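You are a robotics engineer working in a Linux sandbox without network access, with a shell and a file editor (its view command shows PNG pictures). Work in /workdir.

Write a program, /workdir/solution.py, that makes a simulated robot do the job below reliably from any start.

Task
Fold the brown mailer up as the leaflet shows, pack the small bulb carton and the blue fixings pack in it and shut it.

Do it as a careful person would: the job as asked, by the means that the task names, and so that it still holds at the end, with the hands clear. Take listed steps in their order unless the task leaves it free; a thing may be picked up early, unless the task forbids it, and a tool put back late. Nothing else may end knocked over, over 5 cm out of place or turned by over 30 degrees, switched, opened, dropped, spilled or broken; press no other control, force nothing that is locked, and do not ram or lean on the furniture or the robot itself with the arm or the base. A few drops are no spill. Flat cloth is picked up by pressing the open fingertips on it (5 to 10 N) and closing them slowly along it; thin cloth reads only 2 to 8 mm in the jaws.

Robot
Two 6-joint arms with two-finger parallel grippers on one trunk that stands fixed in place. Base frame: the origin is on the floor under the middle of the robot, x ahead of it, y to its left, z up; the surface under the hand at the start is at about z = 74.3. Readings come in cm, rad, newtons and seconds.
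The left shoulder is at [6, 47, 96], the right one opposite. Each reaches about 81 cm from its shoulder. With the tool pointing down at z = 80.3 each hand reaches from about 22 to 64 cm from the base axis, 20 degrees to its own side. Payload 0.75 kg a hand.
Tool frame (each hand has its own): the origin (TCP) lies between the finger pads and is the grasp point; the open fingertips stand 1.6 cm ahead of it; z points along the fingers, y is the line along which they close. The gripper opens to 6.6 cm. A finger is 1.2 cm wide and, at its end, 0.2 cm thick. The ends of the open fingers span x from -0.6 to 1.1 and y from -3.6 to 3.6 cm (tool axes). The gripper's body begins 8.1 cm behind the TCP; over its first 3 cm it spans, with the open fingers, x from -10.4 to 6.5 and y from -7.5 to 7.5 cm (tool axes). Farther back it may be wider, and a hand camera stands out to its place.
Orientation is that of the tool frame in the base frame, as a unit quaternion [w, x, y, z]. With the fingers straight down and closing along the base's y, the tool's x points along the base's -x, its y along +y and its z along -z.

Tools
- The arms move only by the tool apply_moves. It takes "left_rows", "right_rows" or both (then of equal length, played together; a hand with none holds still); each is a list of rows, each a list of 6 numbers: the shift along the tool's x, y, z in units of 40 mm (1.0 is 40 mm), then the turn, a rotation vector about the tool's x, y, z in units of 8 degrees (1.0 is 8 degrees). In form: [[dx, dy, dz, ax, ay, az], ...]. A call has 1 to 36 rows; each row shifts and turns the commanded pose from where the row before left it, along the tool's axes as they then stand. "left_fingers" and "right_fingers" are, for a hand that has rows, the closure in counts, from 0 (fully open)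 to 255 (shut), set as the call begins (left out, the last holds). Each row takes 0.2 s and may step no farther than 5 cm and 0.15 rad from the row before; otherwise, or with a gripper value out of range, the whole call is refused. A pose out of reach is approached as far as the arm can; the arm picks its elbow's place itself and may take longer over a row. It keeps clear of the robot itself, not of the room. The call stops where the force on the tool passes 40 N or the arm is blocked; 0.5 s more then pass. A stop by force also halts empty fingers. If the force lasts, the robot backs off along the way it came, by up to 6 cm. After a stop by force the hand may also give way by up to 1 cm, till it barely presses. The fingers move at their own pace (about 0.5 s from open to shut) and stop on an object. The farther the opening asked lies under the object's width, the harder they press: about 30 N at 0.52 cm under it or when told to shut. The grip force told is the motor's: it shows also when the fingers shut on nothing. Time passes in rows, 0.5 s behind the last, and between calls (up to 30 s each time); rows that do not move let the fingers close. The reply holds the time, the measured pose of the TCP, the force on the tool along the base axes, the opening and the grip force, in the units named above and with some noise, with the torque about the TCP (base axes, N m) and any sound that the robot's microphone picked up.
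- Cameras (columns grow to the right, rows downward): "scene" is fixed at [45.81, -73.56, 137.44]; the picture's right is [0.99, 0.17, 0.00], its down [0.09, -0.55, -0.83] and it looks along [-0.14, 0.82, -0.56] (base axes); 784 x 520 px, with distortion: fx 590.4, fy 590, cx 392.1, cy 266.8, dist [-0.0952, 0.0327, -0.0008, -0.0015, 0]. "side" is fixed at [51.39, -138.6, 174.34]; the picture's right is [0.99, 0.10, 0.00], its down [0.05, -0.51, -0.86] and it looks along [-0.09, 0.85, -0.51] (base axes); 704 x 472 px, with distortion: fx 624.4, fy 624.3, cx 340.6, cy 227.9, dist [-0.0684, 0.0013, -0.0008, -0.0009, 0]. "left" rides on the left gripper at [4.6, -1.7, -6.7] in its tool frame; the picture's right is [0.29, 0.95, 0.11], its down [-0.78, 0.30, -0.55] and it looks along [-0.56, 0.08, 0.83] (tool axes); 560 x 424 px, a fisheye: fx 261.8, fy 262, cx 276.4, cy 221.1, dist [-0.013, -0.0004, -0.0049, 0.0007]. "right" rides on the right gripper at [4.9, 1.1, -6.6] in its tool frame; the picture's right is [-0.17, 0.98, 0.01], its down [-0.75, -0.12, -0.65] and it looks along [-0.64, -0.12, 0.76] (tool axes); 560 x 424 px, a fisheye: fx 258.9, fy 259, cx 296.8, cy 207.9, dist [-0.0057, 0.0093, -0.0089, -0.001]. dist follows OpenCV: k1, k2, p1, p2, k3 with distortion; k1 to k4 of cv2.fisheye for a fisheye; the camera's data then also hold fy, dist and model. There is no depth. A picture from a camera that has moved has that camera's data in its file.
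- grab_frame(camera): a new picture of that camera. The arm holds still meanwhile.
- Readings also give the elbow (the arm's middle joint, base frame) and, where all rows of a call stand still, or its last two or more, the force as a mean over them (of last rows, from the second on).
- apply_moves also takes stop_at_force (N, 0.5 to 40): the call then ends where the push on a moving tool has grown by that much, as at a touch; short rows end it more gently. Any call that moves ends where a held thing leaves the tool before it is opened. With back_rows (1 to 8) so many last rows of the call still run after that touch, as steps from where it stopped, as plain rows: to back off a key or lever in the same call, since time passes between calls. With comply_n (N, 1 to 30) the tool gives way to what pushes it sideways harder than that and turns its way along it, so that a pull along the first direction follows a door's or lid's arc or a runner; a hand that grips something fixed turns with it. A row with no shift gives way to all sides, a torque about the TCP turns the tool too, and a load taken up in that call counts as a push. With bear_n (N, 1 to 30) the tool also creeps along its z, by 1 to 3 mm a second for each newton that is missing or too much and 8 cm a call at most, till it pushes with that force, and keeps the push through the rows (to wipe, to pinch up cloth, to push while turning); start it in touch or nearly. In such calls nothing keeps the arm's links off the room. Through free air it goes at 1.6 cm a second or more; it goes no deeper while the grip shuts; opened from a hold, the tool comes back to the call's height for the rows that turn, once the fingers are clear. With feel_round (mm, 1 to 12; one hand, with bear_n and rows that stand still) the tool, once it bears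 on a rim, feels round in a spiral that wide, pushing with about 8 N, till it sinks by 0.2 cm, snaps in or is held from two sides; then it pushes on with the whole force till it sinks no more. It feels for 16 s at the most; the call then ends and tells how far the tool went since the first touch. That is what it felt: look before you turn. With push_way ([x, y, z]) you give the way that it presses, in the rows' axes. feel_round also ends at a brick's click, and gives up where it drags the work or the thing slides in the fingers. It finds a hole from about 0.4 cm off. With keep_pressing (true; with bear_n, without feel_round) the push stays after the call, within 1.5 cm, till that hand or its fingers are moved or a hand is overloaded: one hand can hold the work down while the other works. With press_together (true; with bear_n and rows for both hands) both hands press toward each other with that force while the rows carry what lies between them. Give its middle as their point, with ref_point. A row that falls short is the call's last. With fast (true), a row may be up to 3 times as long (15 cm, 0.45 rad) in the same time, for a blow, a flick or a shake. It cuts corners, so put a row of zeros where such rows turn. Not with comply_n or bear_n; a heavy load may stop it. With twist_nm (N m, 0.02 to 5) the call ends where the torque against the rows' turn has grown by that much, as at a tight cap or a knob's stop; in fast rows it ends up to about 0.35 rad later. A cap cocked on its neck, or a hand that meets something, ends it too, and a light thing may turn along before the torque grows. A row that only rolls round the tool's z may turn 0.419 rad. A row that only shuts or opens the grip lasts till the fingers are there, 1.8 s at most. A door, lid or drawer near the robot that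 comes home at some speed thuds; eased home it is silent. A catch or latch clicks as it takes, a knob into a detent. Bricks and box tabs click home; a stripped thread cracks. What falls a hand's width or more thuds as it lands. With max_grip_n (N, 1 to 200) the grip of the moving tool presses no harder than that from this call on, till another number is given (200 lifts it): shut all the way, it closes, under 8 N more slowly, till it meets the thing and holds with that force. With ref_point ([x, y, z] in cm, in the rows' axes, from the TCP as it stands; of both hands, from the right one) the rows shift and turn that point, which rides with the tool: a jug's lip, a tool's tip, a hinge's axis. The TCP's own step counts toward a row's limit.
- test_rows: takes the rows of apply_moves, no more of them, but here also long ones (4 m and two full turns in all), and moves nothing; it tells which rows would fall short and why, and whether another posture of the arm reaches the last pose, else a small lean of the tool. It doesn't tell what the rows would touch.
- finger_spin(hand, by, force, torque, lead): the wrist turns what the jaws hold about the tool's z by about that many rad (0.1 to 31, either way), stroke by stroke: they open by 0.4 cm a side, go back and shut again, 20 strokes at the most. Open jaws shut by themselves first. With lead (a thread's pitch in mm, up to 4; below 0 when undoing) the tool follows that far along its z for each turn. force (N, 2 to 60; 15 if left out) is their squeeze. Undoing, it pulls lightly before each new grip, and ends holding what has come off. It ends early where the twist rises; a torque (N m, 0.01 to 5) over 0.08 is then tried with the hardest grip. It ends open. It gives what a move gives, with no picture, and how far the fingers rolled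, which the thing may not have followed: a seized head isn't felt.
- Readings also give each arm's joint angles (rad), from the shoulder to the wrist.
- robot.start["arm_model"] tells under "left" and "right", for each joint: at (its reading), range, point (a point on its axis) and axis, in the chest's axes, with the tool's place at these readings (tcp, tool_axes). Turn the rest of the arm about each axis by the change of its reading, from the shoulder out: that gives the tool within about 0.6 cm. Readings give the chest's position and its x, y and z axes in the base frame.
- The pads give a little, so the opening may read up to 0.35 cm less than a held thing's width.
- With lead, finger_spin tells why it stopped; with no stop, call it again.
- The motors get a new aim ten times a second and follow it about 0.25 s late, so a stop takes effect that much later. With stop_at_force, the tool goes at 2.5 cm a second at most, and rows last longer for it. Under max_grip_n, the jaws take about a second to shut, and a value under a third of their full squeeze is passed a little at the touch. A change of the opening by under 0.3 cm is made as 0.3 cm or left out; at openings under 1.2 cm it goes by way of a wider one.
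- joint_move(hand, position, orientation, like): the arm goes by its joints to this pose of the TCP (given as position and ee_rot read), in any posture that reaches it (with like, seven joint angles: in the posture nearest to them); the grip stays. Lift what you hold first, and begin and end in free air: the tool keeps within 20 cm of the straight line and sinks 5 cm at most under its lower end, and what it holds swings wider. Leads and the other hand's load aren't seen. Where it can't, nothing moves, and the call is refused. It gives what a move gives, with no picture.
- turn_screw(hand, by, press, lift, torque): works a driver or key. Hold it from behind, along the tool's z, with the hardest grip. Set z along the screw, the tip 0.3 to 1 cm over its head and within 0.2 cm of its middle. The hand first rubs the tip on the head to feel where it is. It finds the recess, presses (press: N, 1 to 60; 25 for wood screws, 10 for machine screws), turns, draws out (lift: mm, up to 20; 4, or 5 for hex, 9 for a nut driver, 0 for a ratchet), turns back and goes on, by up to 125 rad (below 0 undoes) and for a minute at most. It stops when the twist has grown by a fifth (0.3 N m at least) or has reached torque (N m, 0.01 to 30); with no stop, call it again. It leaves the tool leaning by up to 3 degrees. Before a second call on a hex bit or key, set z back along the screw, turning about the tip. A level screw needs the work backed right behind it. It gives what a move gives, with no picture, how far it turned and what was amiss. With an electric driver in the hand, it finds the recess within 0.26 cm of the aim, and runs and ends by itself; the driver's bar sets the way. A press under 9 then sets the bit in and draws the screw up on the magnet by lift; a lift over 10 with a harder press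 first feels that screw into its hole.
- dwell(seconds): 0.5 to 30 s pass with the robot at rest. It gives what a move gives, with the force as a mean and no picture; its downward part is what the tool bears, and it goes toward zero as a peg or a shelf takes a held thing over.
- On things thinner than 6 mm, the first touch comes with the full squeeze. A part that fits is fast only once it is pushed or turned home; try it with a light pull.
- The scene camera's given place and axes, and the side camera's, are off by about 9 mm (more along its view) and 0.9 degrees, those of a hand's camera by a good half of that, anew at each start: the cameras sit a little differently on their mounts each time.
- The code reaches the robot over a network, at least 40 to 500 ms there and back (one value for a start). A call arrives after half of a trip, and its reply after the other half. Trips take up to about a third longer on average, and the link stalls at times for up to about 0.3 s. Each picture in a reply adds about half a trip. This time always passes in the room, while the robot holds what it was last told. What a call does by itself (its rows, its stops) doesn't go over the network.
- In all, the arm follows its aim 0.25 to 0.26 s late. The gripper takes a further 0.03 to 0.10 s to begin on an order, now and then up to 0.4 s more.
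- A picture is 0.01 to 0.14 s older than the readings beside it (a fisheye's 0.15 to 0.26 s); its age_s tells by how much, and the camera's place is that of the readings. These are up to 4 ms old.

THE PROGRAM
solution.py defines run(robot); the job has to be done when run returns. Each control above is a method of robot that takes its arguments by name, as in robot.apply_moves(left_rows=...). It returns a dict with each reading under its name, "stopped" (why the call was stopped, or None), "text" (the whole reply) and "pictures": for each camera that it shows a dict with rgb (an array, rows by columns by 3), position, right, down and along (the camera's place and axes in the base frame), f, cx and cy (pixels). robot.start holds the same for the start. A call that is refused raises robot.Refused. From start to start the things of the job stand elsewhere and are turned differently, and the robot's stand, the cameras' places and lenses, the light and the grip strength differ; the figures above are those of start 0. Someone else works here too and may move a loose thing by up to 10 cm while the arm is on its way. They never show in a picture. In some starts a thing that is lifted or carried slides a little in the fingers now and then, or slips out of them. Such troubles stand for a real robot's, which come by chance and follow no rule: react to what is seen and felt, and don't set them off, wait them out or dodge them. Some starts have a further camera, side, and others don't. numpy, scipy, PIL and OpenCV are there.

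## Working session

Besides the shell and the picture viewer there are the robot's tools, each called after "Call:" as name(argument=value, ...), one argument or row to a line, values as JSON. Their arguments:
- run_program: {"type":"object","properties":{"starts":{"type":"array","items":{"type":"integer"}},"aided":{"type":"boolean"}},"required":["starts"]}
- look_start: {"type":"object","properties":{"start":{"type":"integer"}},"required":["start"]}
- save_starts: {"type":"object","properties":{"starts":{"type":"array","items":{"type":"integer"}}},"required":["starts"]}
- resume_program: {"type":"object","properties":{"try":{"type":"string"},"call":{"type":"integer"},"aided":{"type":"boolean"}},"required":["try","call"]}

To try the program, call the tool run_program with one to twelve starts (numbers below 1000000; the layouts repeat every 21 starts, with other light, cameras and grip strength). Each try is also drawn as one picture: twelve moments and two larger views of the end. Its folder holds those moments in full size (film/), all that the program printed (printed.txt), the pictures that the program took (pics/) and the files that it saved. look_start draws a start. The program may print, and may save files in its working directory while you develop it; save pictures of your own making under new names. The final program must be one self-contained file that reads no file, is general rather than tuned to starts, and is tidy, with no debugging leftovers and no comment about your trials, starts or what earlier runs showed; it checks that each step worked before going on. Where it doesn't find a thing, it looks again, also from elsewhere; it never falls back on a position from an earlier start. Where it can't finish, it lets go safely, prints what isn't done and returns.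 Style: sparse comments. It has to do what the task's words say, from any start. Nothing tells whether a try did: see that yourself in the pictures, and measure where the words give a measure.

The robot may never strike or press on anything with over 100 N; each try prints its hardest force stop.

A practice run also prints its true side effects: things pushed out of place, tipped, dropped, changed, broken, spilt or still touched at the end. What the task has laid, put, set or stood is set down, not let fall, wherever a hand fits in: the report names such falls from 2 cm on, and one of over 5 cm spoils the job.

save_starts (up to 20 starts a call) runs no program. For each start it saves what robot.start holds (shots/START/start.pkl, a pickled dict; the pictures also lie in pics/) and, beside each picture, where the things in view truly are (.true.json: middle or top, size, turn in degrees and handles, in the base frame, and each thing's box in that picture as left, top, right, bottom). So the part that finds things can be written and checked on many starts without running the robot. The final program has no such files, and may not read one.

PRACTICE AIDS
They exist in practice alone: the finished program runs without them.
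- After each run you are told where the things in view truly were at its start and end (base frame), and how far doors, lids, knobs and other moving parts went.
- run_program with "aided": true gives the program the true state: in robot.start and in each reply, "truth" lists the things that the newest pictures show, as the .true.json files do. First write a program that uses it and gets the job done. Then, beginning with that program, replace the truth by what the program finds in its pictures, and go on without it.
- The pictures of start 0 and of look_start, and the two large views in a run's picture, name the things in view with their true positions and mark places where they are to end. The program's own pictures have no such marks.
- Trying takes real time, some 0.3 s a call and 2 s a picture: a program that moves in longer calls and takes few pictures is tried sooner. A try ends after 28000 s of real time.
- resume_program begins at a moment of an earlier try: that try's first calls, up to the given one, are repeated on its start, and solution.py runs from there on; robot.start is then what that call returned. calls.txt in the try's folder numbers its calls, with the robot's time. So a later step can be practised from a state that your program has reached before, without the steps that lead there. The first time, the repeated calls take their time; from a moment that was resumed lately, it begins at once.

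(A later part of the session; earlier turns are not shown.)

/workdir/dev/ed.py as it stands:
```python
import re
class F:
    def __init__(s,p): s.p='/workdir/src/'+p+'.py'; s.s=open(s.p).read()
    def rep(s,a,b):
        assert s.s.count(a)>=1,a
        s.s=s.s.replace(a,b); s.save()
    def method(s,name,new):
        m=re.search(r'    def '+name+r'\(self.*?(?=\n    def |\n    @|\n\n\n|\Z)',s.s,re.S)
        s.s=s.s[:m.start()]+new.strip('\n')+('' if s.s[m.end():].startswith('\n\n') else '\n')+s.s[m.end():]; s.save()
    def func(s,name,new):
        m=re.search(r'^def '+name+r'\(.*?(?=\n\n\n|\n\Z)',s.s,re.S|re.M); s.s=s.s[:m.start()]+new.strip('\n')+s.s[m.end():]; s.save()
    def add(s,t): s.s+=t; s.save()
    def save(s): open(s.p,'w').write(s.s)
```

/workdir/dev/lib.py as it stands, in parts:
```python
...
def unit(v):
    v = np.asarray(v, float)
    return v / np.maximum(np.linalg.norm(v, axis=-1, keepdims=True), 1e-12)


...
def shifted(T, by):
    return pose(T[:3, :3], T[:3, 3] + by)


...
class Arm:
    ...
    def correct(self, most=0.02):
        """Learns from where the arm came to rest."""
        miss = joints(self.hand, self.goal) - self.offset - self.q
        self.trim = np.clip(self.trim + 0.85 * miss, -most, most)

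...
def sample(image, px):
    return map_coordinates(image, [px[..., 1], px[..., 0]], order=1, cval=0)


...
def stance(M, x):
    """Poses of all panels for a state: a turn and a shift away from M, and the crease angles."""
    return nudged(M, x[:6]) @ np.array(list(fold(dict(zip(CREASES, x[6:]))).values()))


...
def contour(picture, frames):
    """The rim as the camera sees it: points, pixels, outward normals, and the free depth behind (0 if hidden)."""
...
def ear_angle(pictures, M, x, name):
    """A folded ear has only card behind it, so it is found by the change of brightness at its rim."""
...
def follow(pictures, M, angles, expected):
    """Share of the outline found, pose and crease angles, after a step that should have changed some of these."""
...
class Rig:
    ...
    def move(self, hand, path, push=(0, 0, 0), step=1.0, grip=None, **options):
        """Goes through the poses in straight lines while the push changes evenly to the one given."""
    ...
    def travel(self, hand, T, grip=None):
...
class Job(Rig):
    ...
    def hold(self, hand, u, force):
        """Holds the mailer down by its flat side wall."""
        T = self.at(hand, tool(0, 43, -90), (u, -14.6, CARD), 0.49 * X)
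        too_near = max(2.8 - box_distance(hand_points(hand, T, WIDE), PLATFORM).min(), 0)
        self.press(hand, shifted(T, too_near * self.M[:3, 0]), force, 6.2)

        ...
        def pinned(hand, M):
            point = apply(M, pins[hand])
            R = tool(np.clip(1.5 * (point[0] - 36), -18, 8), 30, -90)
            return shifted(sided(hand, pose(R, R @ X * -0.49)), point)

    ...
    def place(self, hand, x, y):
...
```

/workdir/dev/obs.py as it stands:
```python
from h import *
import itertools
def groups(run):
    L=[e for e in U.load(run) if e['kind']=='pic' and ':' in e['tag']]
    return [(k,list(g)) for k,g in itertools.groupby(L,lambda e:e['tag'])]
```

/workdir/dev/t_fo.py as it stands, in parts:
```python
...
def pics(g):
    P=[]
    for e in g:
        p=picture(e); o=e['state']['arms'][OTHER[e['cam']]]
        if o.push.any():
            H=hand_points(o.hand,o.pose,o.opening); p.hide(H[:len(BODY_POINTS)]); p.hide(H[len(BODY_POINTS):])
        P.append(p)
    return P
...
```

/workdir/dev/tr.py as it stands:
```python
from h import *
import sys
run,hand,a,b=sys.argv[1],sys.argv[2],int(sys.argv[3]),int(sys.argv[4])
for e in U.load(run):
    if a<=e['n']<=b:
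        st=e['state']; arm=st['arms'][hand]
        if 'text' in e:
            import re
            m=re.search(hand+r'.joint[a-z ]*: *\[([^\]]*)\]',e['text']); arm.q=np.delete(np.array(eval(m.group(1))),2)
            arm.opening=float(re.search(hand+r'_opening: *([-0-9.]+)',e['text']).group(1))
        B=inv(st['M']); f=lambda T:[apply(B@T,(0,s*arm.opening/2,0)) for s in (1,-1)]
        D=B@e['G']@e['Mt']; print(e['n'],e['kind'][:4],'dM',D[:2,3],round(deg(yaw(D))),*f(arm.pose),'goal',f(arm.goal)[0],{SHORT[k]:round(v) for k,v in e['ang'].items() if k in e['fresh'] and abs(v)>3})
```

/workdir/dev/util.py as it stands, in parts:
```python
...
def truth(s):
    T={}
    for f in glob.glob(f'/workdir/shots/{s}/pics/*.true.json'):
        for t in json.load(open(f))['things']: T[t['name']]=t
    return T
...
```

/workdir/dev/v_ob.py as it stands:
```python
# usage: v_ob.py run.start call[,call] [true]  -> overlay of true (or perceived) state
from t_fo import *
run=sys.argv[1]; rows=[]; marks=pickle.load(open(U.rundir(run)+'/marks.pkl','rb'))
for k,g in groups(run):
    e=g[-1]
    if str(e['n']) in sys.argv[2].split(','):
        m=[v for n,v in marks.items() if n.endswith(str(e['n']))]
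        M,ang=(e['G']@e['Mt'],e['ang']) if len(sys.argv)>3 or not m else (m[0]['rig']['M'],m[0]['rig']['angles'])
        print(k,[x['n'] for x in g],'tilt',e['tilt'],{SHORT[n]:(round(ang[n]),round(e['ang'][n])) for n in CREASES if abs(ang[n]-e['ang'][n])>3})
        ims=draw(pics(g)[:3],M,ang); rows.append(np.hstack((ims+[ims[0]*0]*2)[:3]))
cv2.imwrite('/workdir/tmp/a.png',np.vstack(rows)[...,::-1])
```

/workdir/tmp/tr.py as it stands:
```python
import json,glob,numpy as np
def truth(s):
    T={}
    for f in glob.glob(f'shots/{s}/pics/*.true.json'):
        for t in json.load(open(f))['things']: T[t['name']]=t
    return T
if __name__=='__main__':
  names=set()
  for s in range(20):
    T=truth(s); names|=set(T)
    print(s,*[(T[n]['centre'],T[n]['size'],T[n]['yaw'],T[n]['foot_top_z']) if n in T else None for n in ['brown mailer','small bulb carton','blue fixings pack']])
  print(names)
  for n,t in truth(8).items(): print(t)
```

```bash
cd /workdir/dev; python tr.py 57.2 right 226 236 | grep -v pic| cut -c1-150;  python tr.py 57.2 left 222 236 | grep -v pic | cut -c1-100; python tr.py 57.9 right 76 88 | grep -v pic | cut -c1-100; python tr.py 57.9 left 76 88 | grep -v pic | cut -c1-100; python t_pry.py 57
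```

```text
226 appl dM [ 0.18 -0.08] 0 [-12.03   2.4    2.51] [-8.5   2.39  5.28] goal [-11.98   2.3    2.37] {'F': 12, 'B': 83, 'lbe': -5, 'li': 12}
227 appl dM [ 0.18 -0.08] 0 [-12.07   2.43   0.45] [-8.53  2.45  3.21] goal [-11.98   2.3    0.37] {'F': 12, 'B': 83, 'lbe': -5, 'li': 12}
228 appl dM [ 0.18 -0.08] 0 [-11.92   2.48   0.33] [-8.4   2.48  3.11] goal [-11.98   2.3    0.37] {'F': 12, 'B': 83, 'lbe': -5, 'li': 12}
229 appl dM [ 0.18 -0.08] 0 [-12.02   2.26   0.48] [-8.49  2.25  3.25] goal [-11.98   2.3    0.37] {'F': 12, 'B': 83, 'lbe': -5, 'li': 12}
230 appl dM [ 0.18 -0.08] 0 [-10.62   2.44   0.32] [-7.07  2.46  3.11] goal [-10.09   2.3    0.36] {'F': 12, 'B': 83, 'lbe': -5, 'li': 12}
231 appl dM [ 4.39 -0.08] 16 [-1.94  1.77  0.72] [1.61 1.91 3.56] goal [-1.05  2.3   2.13] {'F': 52, 'B': 83, 'lbe': -6, 'lo': 4, 'li': 4, 'rbe': -13}
232 appl dM [4.48 0.22] 17 [-1.63  2.15  1.1 ] [1.9  2.25 4.01] goal [-1.06  2.3   2.12] {'F': 53, 'B': 83, 'lbe': -6, 'lo': 4, 'lt': 6, 'li': 4, 'rbe
233 appl dM [4.87 0.36] 18 [-1.32  2.09  1.26] [2.21 2.16 4.18] goal [-1.06  2.3   2.12] {'F': 55, 'B': 83, 'lbe': -6, 'lo': 5, 'lt': 7, 'rbe': -13}
234 appl dM [5.25 0.52] 20 [-1.    2.06  1.46] [2.52 2.09 4.38] goal [-1.06  2.3   2.12] {'F': 56, 'B': 83, 'lbe': -6, 'lo': 5, 'lt': 8, 'rbe': -13}
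235 dwel dM [5.53 0.6 ] 21 [-0.69  1.91  1.48] [2.83 1.9  4.41] goal [-1.06  2.3   2.12] {'F': 57, 'B': 83, 'lbe': -6, 'lo': 6, 'lt': 8, 'rbe': -13}
236 appl dM [ 5.86 -0.57] 20 [-7.14  2.5   5.35] [-3.67  2.43  8.21] goal [-7.4  2.3  4.7] {'F': 31, 'B': 82, 'lbe': -6}
222 appl dM [ 0.11 -0.02] 0 [ 4.62 13.96  2.69] [-1.59 14.01  2.67] goal [ 4.5  14.24  2.63] {'F': 1
223 appl dM [ 0.11 -0.02] 0 [ 4.47 13.87  0.66] [-1.74 13.93  0.66] goal [ 4.51 14.24  0.63] {'F': 1
224 appl dM [ 0.17 -0.07] 0 [ 4.58 13.96  0.41] [-1.63 13.95  0.43] goal [ 4.51 14.24  0.63] {'F': 1
225 appl dM [ 0.17 -0.07] 0 [ 4.57 13.97  0.39] [-1.64 13.97  0.42] goal [ 4.51 14.24  0.63] {'F': 1
226 appl dM [ 0.18 -0.08] 0 [ 4.55 13.99  0.37] [-1.66 13.98  0.42] goal [ 4.51 14.24  0.63] {'F': 1
227 appl dM [ 0.18 -0.08] 0 [ 4.55 13.99  0.37] [-1.66 13.98  0.42] goal [ 4.51 14.24  0.63] {'F': 1
228 appl dM [ 0.18 -0.08] 0 [ 4.55 13.99  0.37] [-1.66 13.98  0.42] goal [ 4.51 14.24  0.63] {'F': 1
229 appl dM [ 0.18 -0.08] 0 [ 4.55 13.99  0.37] [-1.66 13.98  0.42] goal [ 4.51 14.24  0.63] {'F': 1
230 appl dM [ 0.18 -0.08] 0 [ 4.55 13.99  0.37] [-1.66 13.98  0.42] goal [ 4.51 14.24  0.63] {'F': 1
231 appl dM [ 4.39 -0.08] 16 [ 4.84 14.06  0.44] [-1.42 14.01  0.46] goal [ 4.53 14.24  0.63] {'F': 
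232 appl dM [4.48 0.22] 17 [ 4.84 14.06  0.44] [-1.42 14.01  0.46] goal [ 4.53 14.24  0.63] {'F': 53
233 appl dM [4.87 0.36] 18 [ 4.9  14.01  0.5 ] [-1.33 13.98  0.49] goal [ 4.52 14.24  0.63] {'F': 55
234 appl dM [5.25 0.52] 20 [ 4.98 14.08  0.51] [-1.28 14.05  0.49] goal [ 4.53 14.24  0.63] {'F': 56
235 dwel dM [5.53 0.6 ] 21 [ 4.98 14.08  0.51] [-1.28 14.05  0.49] goal [ 4.53 14.24  0.63] {'F': 57
236 appl dM [ 5.86 -0.57] 20 [ 4.92 14.12  0.47] [-1.29 14.07  0.47] goal [ 4.51 14.24  0.63] {'F': 
76 appl dM [ 0.13 -0.01] 0 [  8.18 -20.04  18.22] [ 14.5  -18.16  18.24] goal [  8.06 -19.9   18.  ]
77 appl dM [ 0.13 -0.  ] 0 [  8.19 -20.03  18.3 ] [ 14.5  -18.15  18.32] goal [  8.06 -19.9   18.  ]
78 appl dM [ 0.14 -0.03] 0 [  8.19 -20.03  18.3 ] [ 14.5  -18.15  18.32] goal [  8.06 -19.9   18.  ]
79 appl dM [ 0.2  -0.11] 0 [  8.19 -20.03  18.3 ] [ 14.5  -18.15  18.32] goal [  8.06 -19.9   18.  ]
80 appl dM [ 0.2  -0.11] 0 [ 11.19 -19.14  18.31] [ 11.19 -19.14  18.31] goal [ 11.22 -18.97  18.  ]
81 appl dM [ 0.21 -0.11] 0 [  4.19 -11.32   3.03] [  4.19 -11.32   3.03] goal [  4.1  -11.59   2.54]
82 appl dM [ 0.21 -0.11] 0 [  4.26 -11.36   1.01] [  4.26 -11.36   1.01] goal [  4.1  -11.59   0.54]
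83 appl dM [ 0.21 -0.11] 0 [  4.18 -11.5    0.43] [  4.18 -11.5    0.43] goal [  4.1  -11.59   0.54]
84 appl dM [-0.16  0.87] 0 [12.21 -9.27  0.42] [12.21 -9.27  0.42] goal [11.4  -8.97  0.54] {}
85 appl dM [-3.36  1.4 ] -16 [  5.26 -11.62   0.49] [  5.26 -11.62   0.49] goal [  5.01 -11.47   0.7
86 appl dM [-3.36  1.4 ] -16 [  5.36 -11.28   3.19] [  5.36 -11.28   3.19] goal [  5.01 -11.47   2.7
87 appl dM [-3.36  1.4 ] -16 [  1.99 -11.33   3.05] [  8.57 -11.38   3.4 ] goal [  1.72 -11.42   2.5
88 appl dM [-3.36  1.39] -16 [ -1.14 -21.03  18.22] [  5.45 -21.01  18.2 ] goal [ -1.29 -21.    18. 
76 appl dM [ 0.13 -0.01] 0 [-0.72 21.39 17.79] [-0.72 21.39 17.79] goal [-0.7  21.31 18.  ] {}
77 appl dM [ 0.13 -0.  ] 0 [ 2.82 11.71  2.26] [ 2.82 11.71  2.26] goal [ 2.67 11.59  2.54] {}
78 appl dM [ 0.14 -0.03] 0 [ 3.   11.67  0.47] [ 3.   11.67  0.47] goal [ 2.67 11.59  0.54] {}
79 appl dM [ 0.2  -0.11] 0 [ 3.06 11.57  0.38] [ 3.06 11.57  0.38] goal [ 2.67 11.59  0.54] {}
80 appl dM [ 0.2  -0.11] 0 [ 3.1  11.59  0.39] [ 3.1  11.59  0.39] goal [ 2.67 11.59  0.54] {}
81 appl dM [ 0.21 -0.11] 0 [ 3.11 11.58  0.4 ] [ 3.11 11.58  0.4 ] goal [ 2.67 11.59  0.54] {}
82 appl dM [ 0.21 -0.11] 0 [ 3.11 11.58  0.4 ] [ 3.11 11.58  0.4 ] goal [ 2.67 11.59  0.54] {}
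83 appl dM [ 0.21 -0.11] 0 [ 3.11 11.58  0.4 ] [ 3.11 11.58  0.4 ] goal [ 2.67 11.59  0.54] {}
84 appl dM [-0.16  0.87] 0 [ 2.55 12.61  0.43] [ 2.55 12.61  0.43] goal [ 2.48 12.46  0.54] {}
85 appl dM [-3.36  1.4 ] -16 [ 2.6  11.86  0.46] [ 2.6  11.86  0.46] goal [ 2.54 11.61  0.74] {}
86 appl dM [-3.36  1.4 ] -16 [ 2.6  11.72  2.4 ] [ 2.6  11.72  2.4 ] goal [ 2.54 11.61  2.74] {}
87 appl dM [-3.36  1.4 ] -16 [ 2.59 11.75  2.39] [ 2.59 11.75  2.39] goal [ 2.54 11.61  2.74] {}
88 appl dM [-3.36  1.39] -16 [ 2.59 11.75  2.39] [ 2.59 11.75  2.39] goal [ 2.54 11.61  2.74] {}

57.11 101 l I 15.41,0.30/21.7,-0.0 15.45,0.23/21.6,-0.1 15.27,0.25/21.6,-0.1 15.60,0.21/21.5,-0.1 15.67,0.20/21.5,-0.1 15.71,0.18/20.6,2.6 15.67,0.21/20.6,2.6 15.64,0.33/20.7,2.8 14.47,2.42/20.4,5.3 
57.11 122 r I 15.49,0.22/21.8,-0.1 15.49,0.14/21.8,-0.2 15.45,0.10/21.8,-0.2 15.52,0.09/21.3,-0.2 15.53,0.09/21.2,-0.2 15.56,0.14/20.6,2.6 15.60,0.16/20.6,2.6 15.73,0.21/20.9,2.8 14.56,2.36/20.5,5.3 
57.11 141 l E 7.57,0.30/14.2,-0.0 7.52,0.21/14.1,-0.1 7.49,0.20/14.1,-0.1 7.94,0.09/14.1,-0.2 7.99,0.18/13.9,-0.1 8.03,0.17/13.1,2.6 8.03,0.17/13.1,2.6 8.28,0.18/13.4,2.7 7.02,2.22/13.0,5.1 
57.11 253 r F 5.13,0.34/11.7,0.1 5.14,-0.01/11.7,-0.3 5.09,-0.03/11.6,-0.3 5.12,-0.03/11.2,-0.3 5.12,-0.03/11.2,-0.3 5.20,0.01/10.6,2.3 5.19,0.07/10.6,2.4 5.10,0.10/10.6,2.5 3.92,2.71/10.0,5.4
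57.13 99 l I 15.20,0.42/21.5,0.1 15.25,0.15/21.5,-0.2 15.14,0.22/21.5,-0.1 15.39,0.20/21.1,-0.1 15.53,0.13/21.1,-0.2 15.58,0.19/20.5,2.6 15.51,0.21/20.4,2.6 15.62,0.23/20.7,2.8 14.33,2.30/20.3,5.2 
57.13 119 r I 15.38,0.36/21.7,0.0 15.46,0.10/21.7,-0.2 15.43,0.10/21.8,-0.2 15.53,0.08/21.4,-0.2 15.50,0.10/21.3,-0.2 15.55,0.13/20.7,2.6 15.52,0.13/20.6,2.6 15.71,0.19/21.0,2.8 14.64,2.32/20.5,5.2 
57.13 139 l E 7.56,0.37/14.1,0.0 7.65,0.10/14.2,-0.2 7.61,0.15/14.2,-0.1 7.74,0.14/13.8,-0.1 7.72,0.10/13.7,-0.2 7.78,0.17/12.9,2.6 7.79,0.17/12.9,2.6 8.05,0.25/13.2,2.8 6.89,2.20/12.8,5.1 
57.13 226 r F 4.96,0.41/11.5,0.1 5.00,0.10/11.6,-0.2 4.93,0.06/11.5,-0.2 5.11,-0.04/11.2,-0.3 5.34,-0.03/11.2,-0.3 5.30,0.17/10.6,2.4 5.30,0.17/10.6,2.4 5.43,0.17/10.9,2.6 4.13,2.53/10.2,5.1
57.2 80 l I 15.47,0.22/21.8,-0.1 15.53,0.00/21.8,-0.3 15.50,-0.05/21.8,-0.3 15.72,-0.05/21.4,-0.3 15.72,-0.02/21.2,-0.3 15.77,0.03/20.6,2.4 15.79,0.03/20.6,2.4 15.59,0.36/20.5,2.8 14.06,2.49/20.0,5.3 
57.2 99 r I 15.34,0.27/21.6,-0.0 15.24,0.08/21.5,-0.2 15.23,0.03/21.6,-0.3 15.37,0.08/21.1,-0.2 15.55,0.04/21.2,-0.2 15.54,0.14/20.5,2.5 15.55,0.12/20.5,2.5 15.52,0.21/20.6,2.7 14.20,2.36/20.1,5.2 
57.2 118 l E 7.65,0.18/14.2,-0.1 7.73,-0.10/14.3,-0.4 7.74,-0.13/14.3,-0.4 7.76,-0.08/13.8,-0.3 7.79,-0.07/13.8,-0.3 7.88,-0.05/13.0,2.5 7.79,-0.02/12.9,2.5 7.91,0.01/13.2,2.7 6.87,2.21/12.8,5.1 
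57.2 206 r F 4.94,0.30/11.5,-0.0 5.03,0.03/11.6,-0.3 4.96,0.03/11.6,-0.3 5.05,0.06/11.3,-0.2 5.05,0.03/11.3,-0.3 5.06,0.03/10.7,2.4 5.10,0.07/10.7,2.5 5.33,0.08/11.1,2.6 4.08,2.48/10.2,5.1
```

View /workdir/runs/057_start9/film.png

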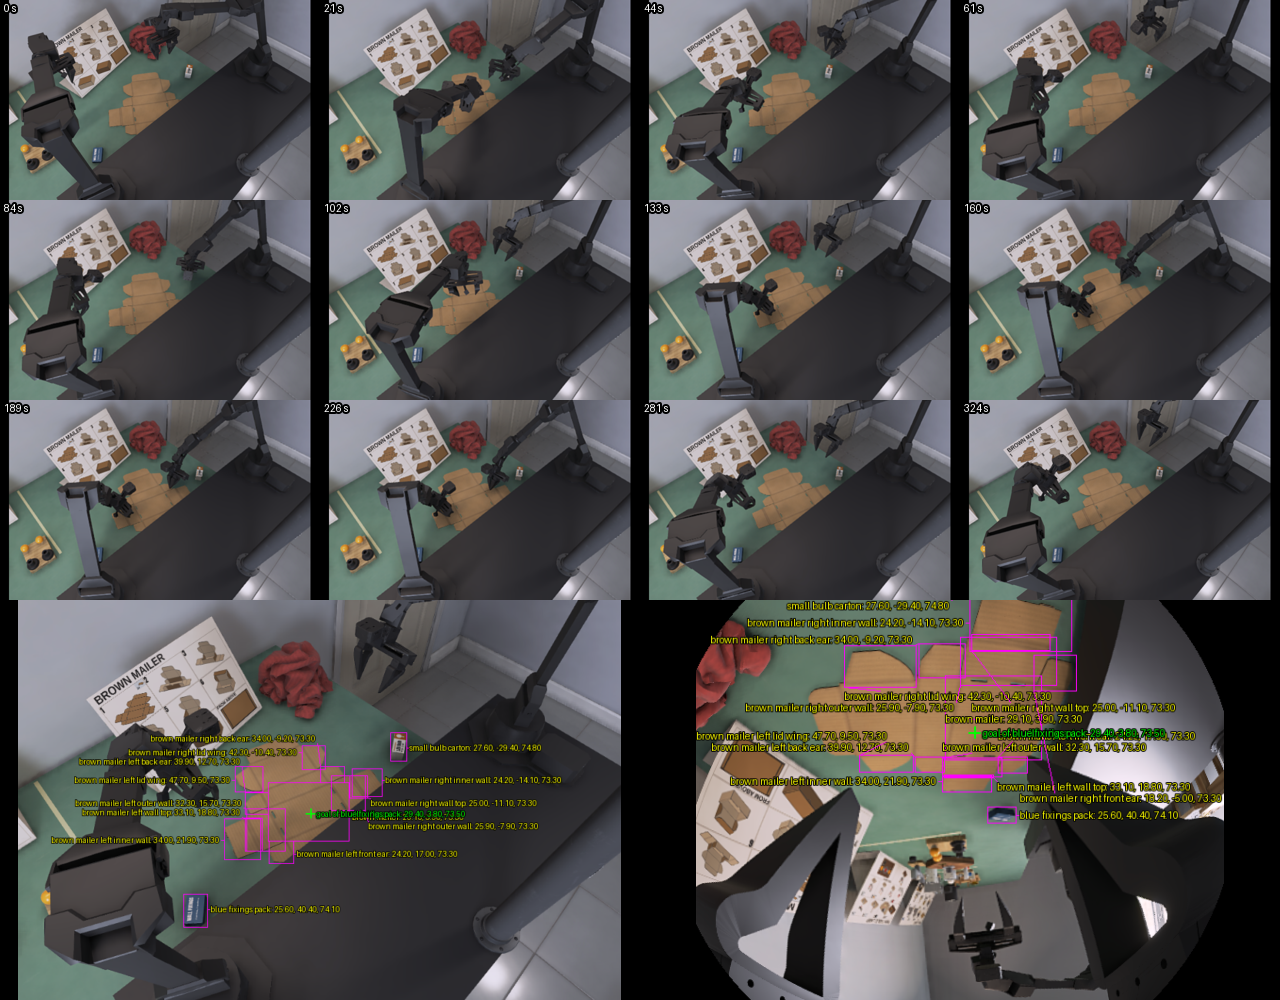

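```bash
cd /workdir/dev; python v_ob.py 57.9 113; python - <<'E'
from h import *
for S in (9,11,12):
    for n,t in U.truth(S).items():
        if 'mailer' not in n and t.get('centre',[0,99])[1]<35: print(S,n,{k:v for k,v in t.items() if k in('centre','size','yaw')})
E
```

```text
4:place [108, 111, 113] tilt 0 {}
9 small bulb carton {'centre': [32.7, -26.1, 74.8], 'size': [7.6, 3.4, 3.4], 'yaw': -56.0}
11 small bulb carton {'centre': [27.6, -40.5, 74.7], 'size': [7.0, 3.1, 3.1], 'yaw': -124.0}
11 blue fixings pack {'centre': [28.1, 16.6, 74.0], 'size': [6.3, 4.0, 1.8], 'yaw': -138.0}
12 small bulb carton {'centre': [31.1, -35.5, 75.4], 'size': [6.7, 3.0, 3.0], 'yaw': -76.0}
12 blue fixings pack {'centre': [35.5, 29.2, 74.8], 'size': [6.5, 4.2, 1.7], 'yaw': -104.0}
12 red work t-shirt {'centre': [69.9, -37.5, 78.3]}
```

View /workdir/tmp/a.png

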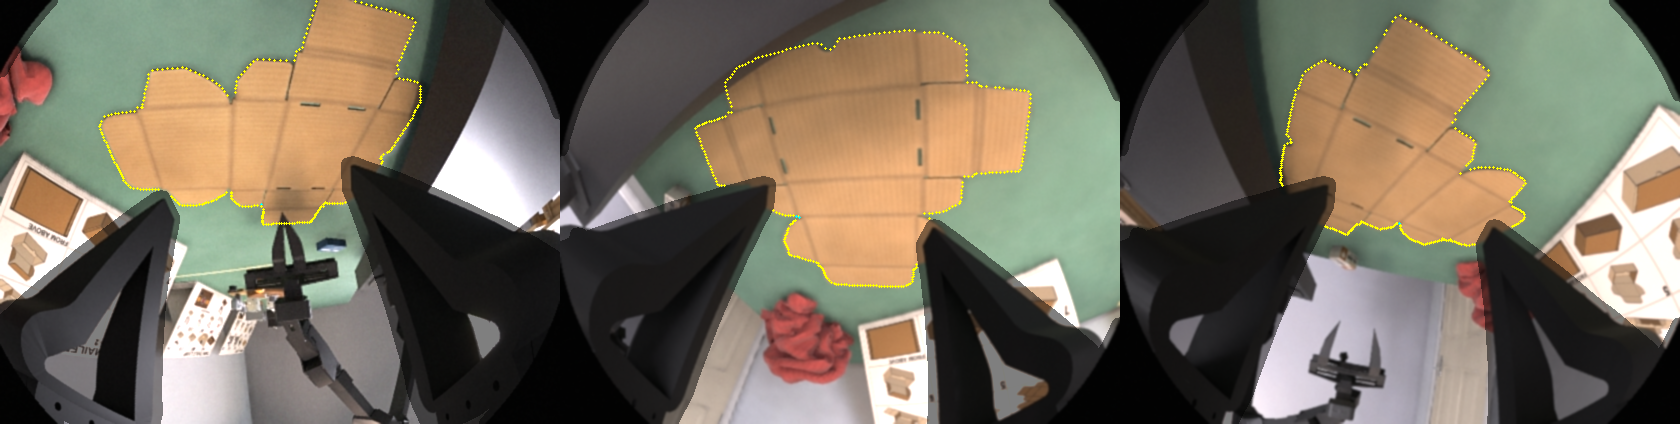

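```bash
cd /workdir/dev; python - <<'E'
from ed import F
f=F('50_job')
f.method('press','''
    def press(self, hand, T, force, opening):
        self.travel(hand, shifted(T, 2.2 * Z), opening)
        self.move(hand, [shifted(T, 0.8 * Z)] * 2, step=0.6)
        self.arms[hand].correct()
        self.move(hand, T, step=0.5)
        self.move(hand, T, push=-force * Z)
''')
f.rep("(u, -14.6, CARD)","(u, -13.7, CARD)")
f.rep("force, 6.2)","force, 4.4)")
f.rep("max(2.8 - box","max(2.4 - box")
f.rep("self.hold(other, -1.4, 10)","self.hold(other, -2.3, 10)")
f.rep("self.hold(OTHER[hand], -1.4, 16)","self.hold(OTHER[hand], -2.3, 18)")
f.rep("self.hold(OTHER[hand], 1.4, 19)","self.hold(OTHER[hand], 2.3, 20)")
f.rep("[(0, -10, 2.3, 38, 0, -90), (158, -10.2, 2.3, 40, 0, -90)]","[(0, -10, 6.3, 38, 0, -90), (158, -10.2, 6.3, 40, 0, -90)]")
f.rep('self.place("right", 43.1, 0.5)','self.place("right", 43.1, -3.5)')
f.rep("self.press(hand, pinned(hand, self.M), 7, 0)","self.press(hand, pinned(hand, self.M), 8, 0)")
f.rep("3 * unit((B - A)[:3, 3]) - 7 * Z","3 * unit((B - A)[:3, 3]) - 8 * Z")
f.rep("self.station, self.bench = None, 36.0","self.station, self.bench = None, 36.6")
f.rep(".min(), 0, 1.5)",".min(), 0, 1)")
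E
./full 9 | tail -12; python v_ob.py 57.2 328; cat t_ear.py
```

```text
cal True [ 0. -0.  0.]
   warn 147: {'ljoint': -0.01} ['raise_back', 'until', 'lift_back', 'move']
   warn 148: {'ltable': 0.88} ['raise_back', 'until', 'lift_back', 'move']
   warn 149: {'ltable': 0.8} ['raise_back', 'until', 'lift_back', 'move']
   warn 150: {'ltable': 0.8} ['raise_back', 'until', 'lift_back', 'move']
   warn 153: {'ltable': 0.8} ['views', 'park', 'travel', 'move']
   warn 165: {'ltable': 0.91} ['until', 'bend', 'approach', 'move']
   warn 166: {'ltable': 0.91} ['raise_back', 'until', 'bend', 'move']
   warn 167: {'ltable': 0.91} ['raise_walls', 'raise_back', 'until', 'bend']
   warn 226: {'rhands': 0.89} ['raise_walls', 'raise_front', 'until', 'bend']
The mailer is folded, packed and shut. Not all four tabs were heard to click.
calls 694 time 1266
15:bend [326, 328] tilt 0 {'lfe': (-4, -8), 'li': (11, 6), 'rfe': (46, 93)}
from t_fo import *
A=np.arange(-10,121,2.)
def scan(P,M,ang,name):
    out=[]
    for a in A:
        fr=stance(M,np.r_[np.zeros(6),[{**ang,name:a}[k] for k in CREASES]]); row=[]
        for p in P:
            _,px,n,b=contour(p,fr); k=(RIM_PANEL==list(PANELS).index(name))&(b>.3)&(np.abs(RIM[:,1])>9.3)
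            lg=np.log(p.light); d=np.clip(sample(lg,px[k]+1.5*n[k])-sample(lg,px[k]-1.5*n[k]),-.15,.15)
            row+=[d.sum()/np.sqrt(k.sum()+5),(np.abs(d)-.03).sum()/np.sqrt(k.sum()+5)]
        out.append(row)
    return np.array(out)
for run in sys.argv[1].split(','):
    for k,g in groups(run):
        e=g[-1]; n=[n for n in e['expect'] if 'ear' in n and 'bend' in k]
        if not n: continue
        P=pics(g); share,M,ang=follow(P,e['state']['M'],e['before'],e['expect']); S=scan(P,M,ang,n[0])
        print(run,SHORT[n[0]],round(e['ang'][n[0]]),'fit',round(ang[n[0]]),*[f'{A[c.argmax()]:.0f}({c.max():.2f}/{c[abs(A-A[c.argmax()])>15].max():.2f})' for c in S.T])
```

View /workdir/tmp/a.png

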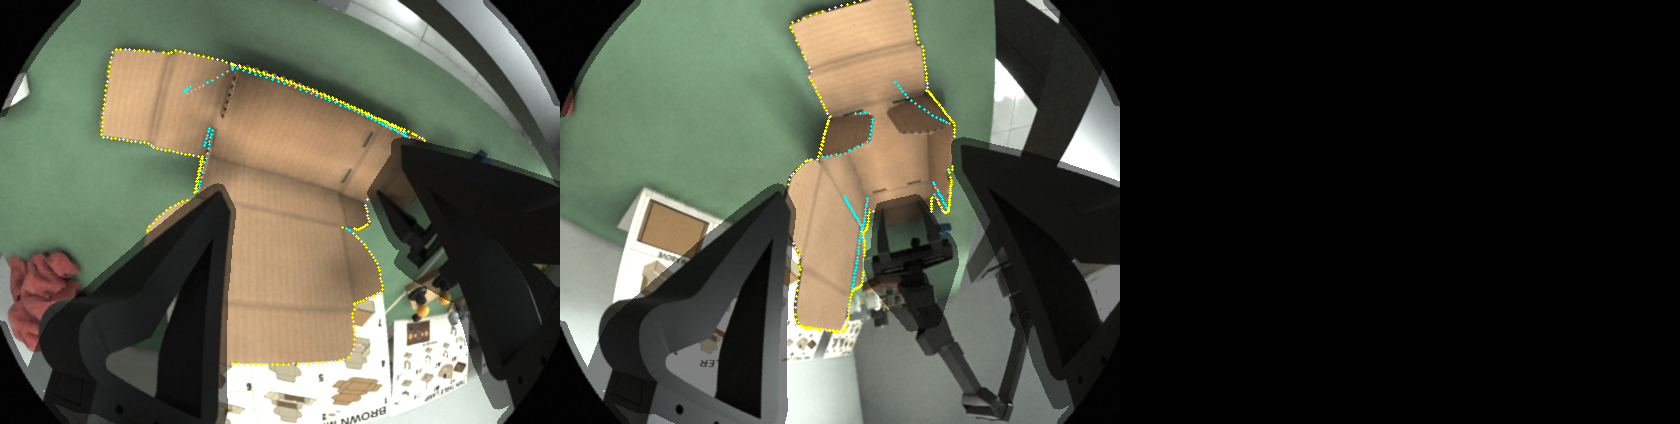

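```bash
cd /workdir/dev; python - <<'E'
from ed import F
f=F('35_track')
f.rep("range(44, 116, 2)","range(26, 116, 2)")
f.rep("found[name] > 50","found[name] > 25")
f=F('50_job')
f.rep("[(0, -10, 6.3, 38, 0, -90), (158, -10.2, 6.3, 40, 0, -90)]","[(0, -10, 5.7, 38, 0, -90), (158, -10.2, 5.7, 40, 0, -90)]")
f.rep('self.place("right", 43.1, -3.5)','self.place("right", 43.1, -3)')
E
./full 9 | tail -4; cat > t_e2.py <<'E'
from t_fo import *
for run in sys.argv[1].split(','):
    out=[]
    for k,g in groups(run):
        e=g[-1]
        if 'bend' not in k: continue
        share,M,ang=follow(pics(g),e['state']['M'],e['before'],e['expect'])
        out+=[' '.join(f"{SHORT[n]}{ang[n]:.0f}/{e['ang'][n]:.0f}" for n in e['expect'])]
    print(run,*out,sep=' | ')
E
python t_e2.py 56.1,56.5,57.2,57.11,57.13
```

```text
   warn 167: {'ltable': 0.91} ['raise_walls', 'raise_back', 'until', 'bend']
   warn 226: {'rhands': 1.18} ['raise_walls', 'raise_front', 'until', 'bend']
The mailer is folded, packed and shut. Not all four tabs were heard to click.
calls 694 time 1265
56.1 | B89/88 | F89/89 | rbe93/90 | rfe93/93 | lbe93/90 | lfe95/93 | B89/89
56.5 | B89/88 | F32/31 | F98/90 | rbe95/90 | rfe91/91 | lbe93/90 | lfe97/94 | B88/89
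57.2 | B88/88 lbe-4/-5 rbe-13/-13 | F31/31 lfe3/-1 rfe1/1 | F85/87 lfe-8/-9 rfe-8/-9 | rbe89/89 | rfe95/93 | rfe99/96 | lbe93/92 | lfe91/91 | B89/89 lbe91/92 rbe91/89
57.11 | B87/86 lbe-2/-2 rbe-9/-9 | F29/30 lfe5/0 rfe0/1 | F85/88 lfe-10/-12 rfe-11/-12 | rbe93/91 | rfe91/91 | lbe93/90 | lfe93/92 | B87/87 lbe93/90 rbe87/91
57.13 | B89/88 lbe-6/-5 rbe-13/-13 | F31/31 lfe3/-1 rfe0/1 | F76/86 lfe-5/-8 rfe-6/-8 | F86/91 lfe-21/-23 rfe-22/-23 | rbe95/92 | rfe97/95 | lbe95/92 | lfe95/94 | B89/88 lbe93/92 rbe85/92
```

```bash
cd /workdir/dev; python - <<'E'
from ed import F
f=F('50_job')
f.rep('for side in SIDE if panel in PANELS}','for side in SIDE if self.angles.get(f"{side} {panel} ear", 90) < 30}')
E
./build; python v_ob.py 57.13 271; cp ../tmp/a.png ../tmp/b.png; python v_ob.py 56.5 266; python -c "
import cv2,numpy as np
cv2.imwrite('/workdir/tmp/a.png',np.vstack([cv2.imread('/workdir/tmp/b.png'),cv2.imread('/workdir/tmp/a.png')])[:,:1120])"
```

```text
12:bend [269, 271] tilt 0 {'F': (76, 86), 'lfe': (-5, -8), 'li': (9, 0)}
11:bend [264, 266] tilt 0 {'F': (98, 90), 'lfe': (0, -18), 'li': (10, 4), 'rbe': (-14, -10), 'rfe': (1, -18)}
```

View /workdir/tmp/a.png

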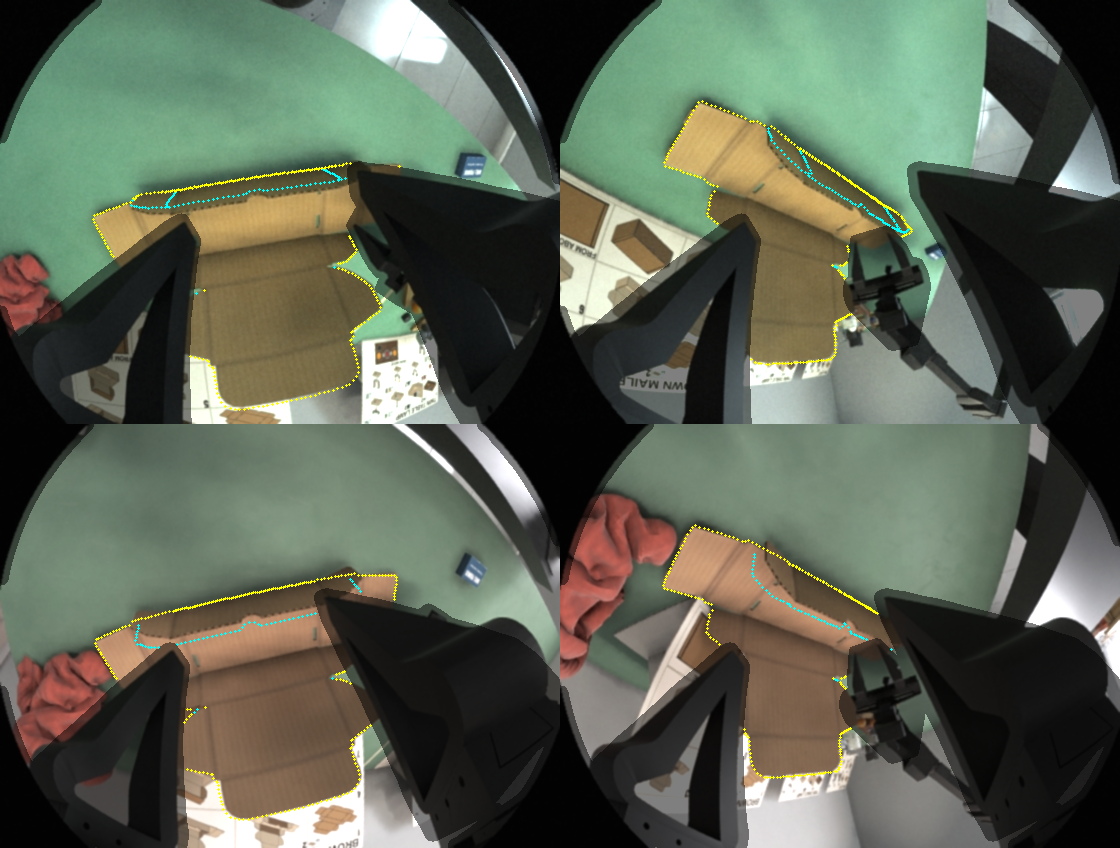

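```bash
cd /workdir/dev; python - <<'E'
from ed import F
f=F('35_track')
f.func('ear_angle','''
def raised_angle(pictures, M, x, name):
    """A raised ear or front wall has only card behind it, so it is found by the change of brightness at its rim."""
    def contrast(angle):
        frames, total = stance(M, np.r_[x[:5 + number], angle, x[6 + number:]]), 0.0
        for picture in pictures:
            _, px, normals, behind = contour(picture, frames)
            k = free & (behind > 0.3)
            out, within = [sample(picture.light, px[k] + by * normals[k]) + 1 for by in (1.5, -1.5)]
            total += (np.minimum(abs(np.log(out / within)), 0.15) - 0.03).sum() / np.sqrt(k.sum() + 5)
        return total

    number, (_, crease, axis, _) = list(PANELS).index(name), PANELS[name]
    free = (RIM_PANEL == number) & ((RIM - (*crease, 0)) @ np.cross(Z, axis) > 0.3)
    return max(range(26, 116, 2), key=contrast) - 1.0
''')
f.rep('''    found.update({name: ear_angle(pictures, M, x, name) for name in expected if "ear" in name and found[name] > 25})
''','''    for name in expected:
        if "ear" in name and found[name] > 25 or name == "front" and found[name] > 60:
            found[name] = raised_angle(pictures, M, x, name)
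''')
E
./build; python t_e2.py 56.1,56.5,57.2,57.11,57.13 | tr '|' '\n' | grep -E '^ F|^5' | paste -sd'|'; ./full 9 | tail -2
```

```text
56.1 | F85/89 |56.5 | F32/31 | F89/90 |57.2 | F31/31 lfe3/-1 rfe1/1 | F85/87 lfe-8/-9 rfe-8/-9 |57.11 | F29/30 lfe5/0 rfe0/1 | F85/88 lfe-10/-12 rfe-11/-12 |57.13 | F31/31 lfe3/-1 rfe0/1 | F85/86 lfe-5/-8 rfe-6/-8 | F89/91 lfe-21/-23 rfe-22/-23 
The mailer is folded, packed and shut. Not all four tabs were heard to click.
calls 694 time 1265
```

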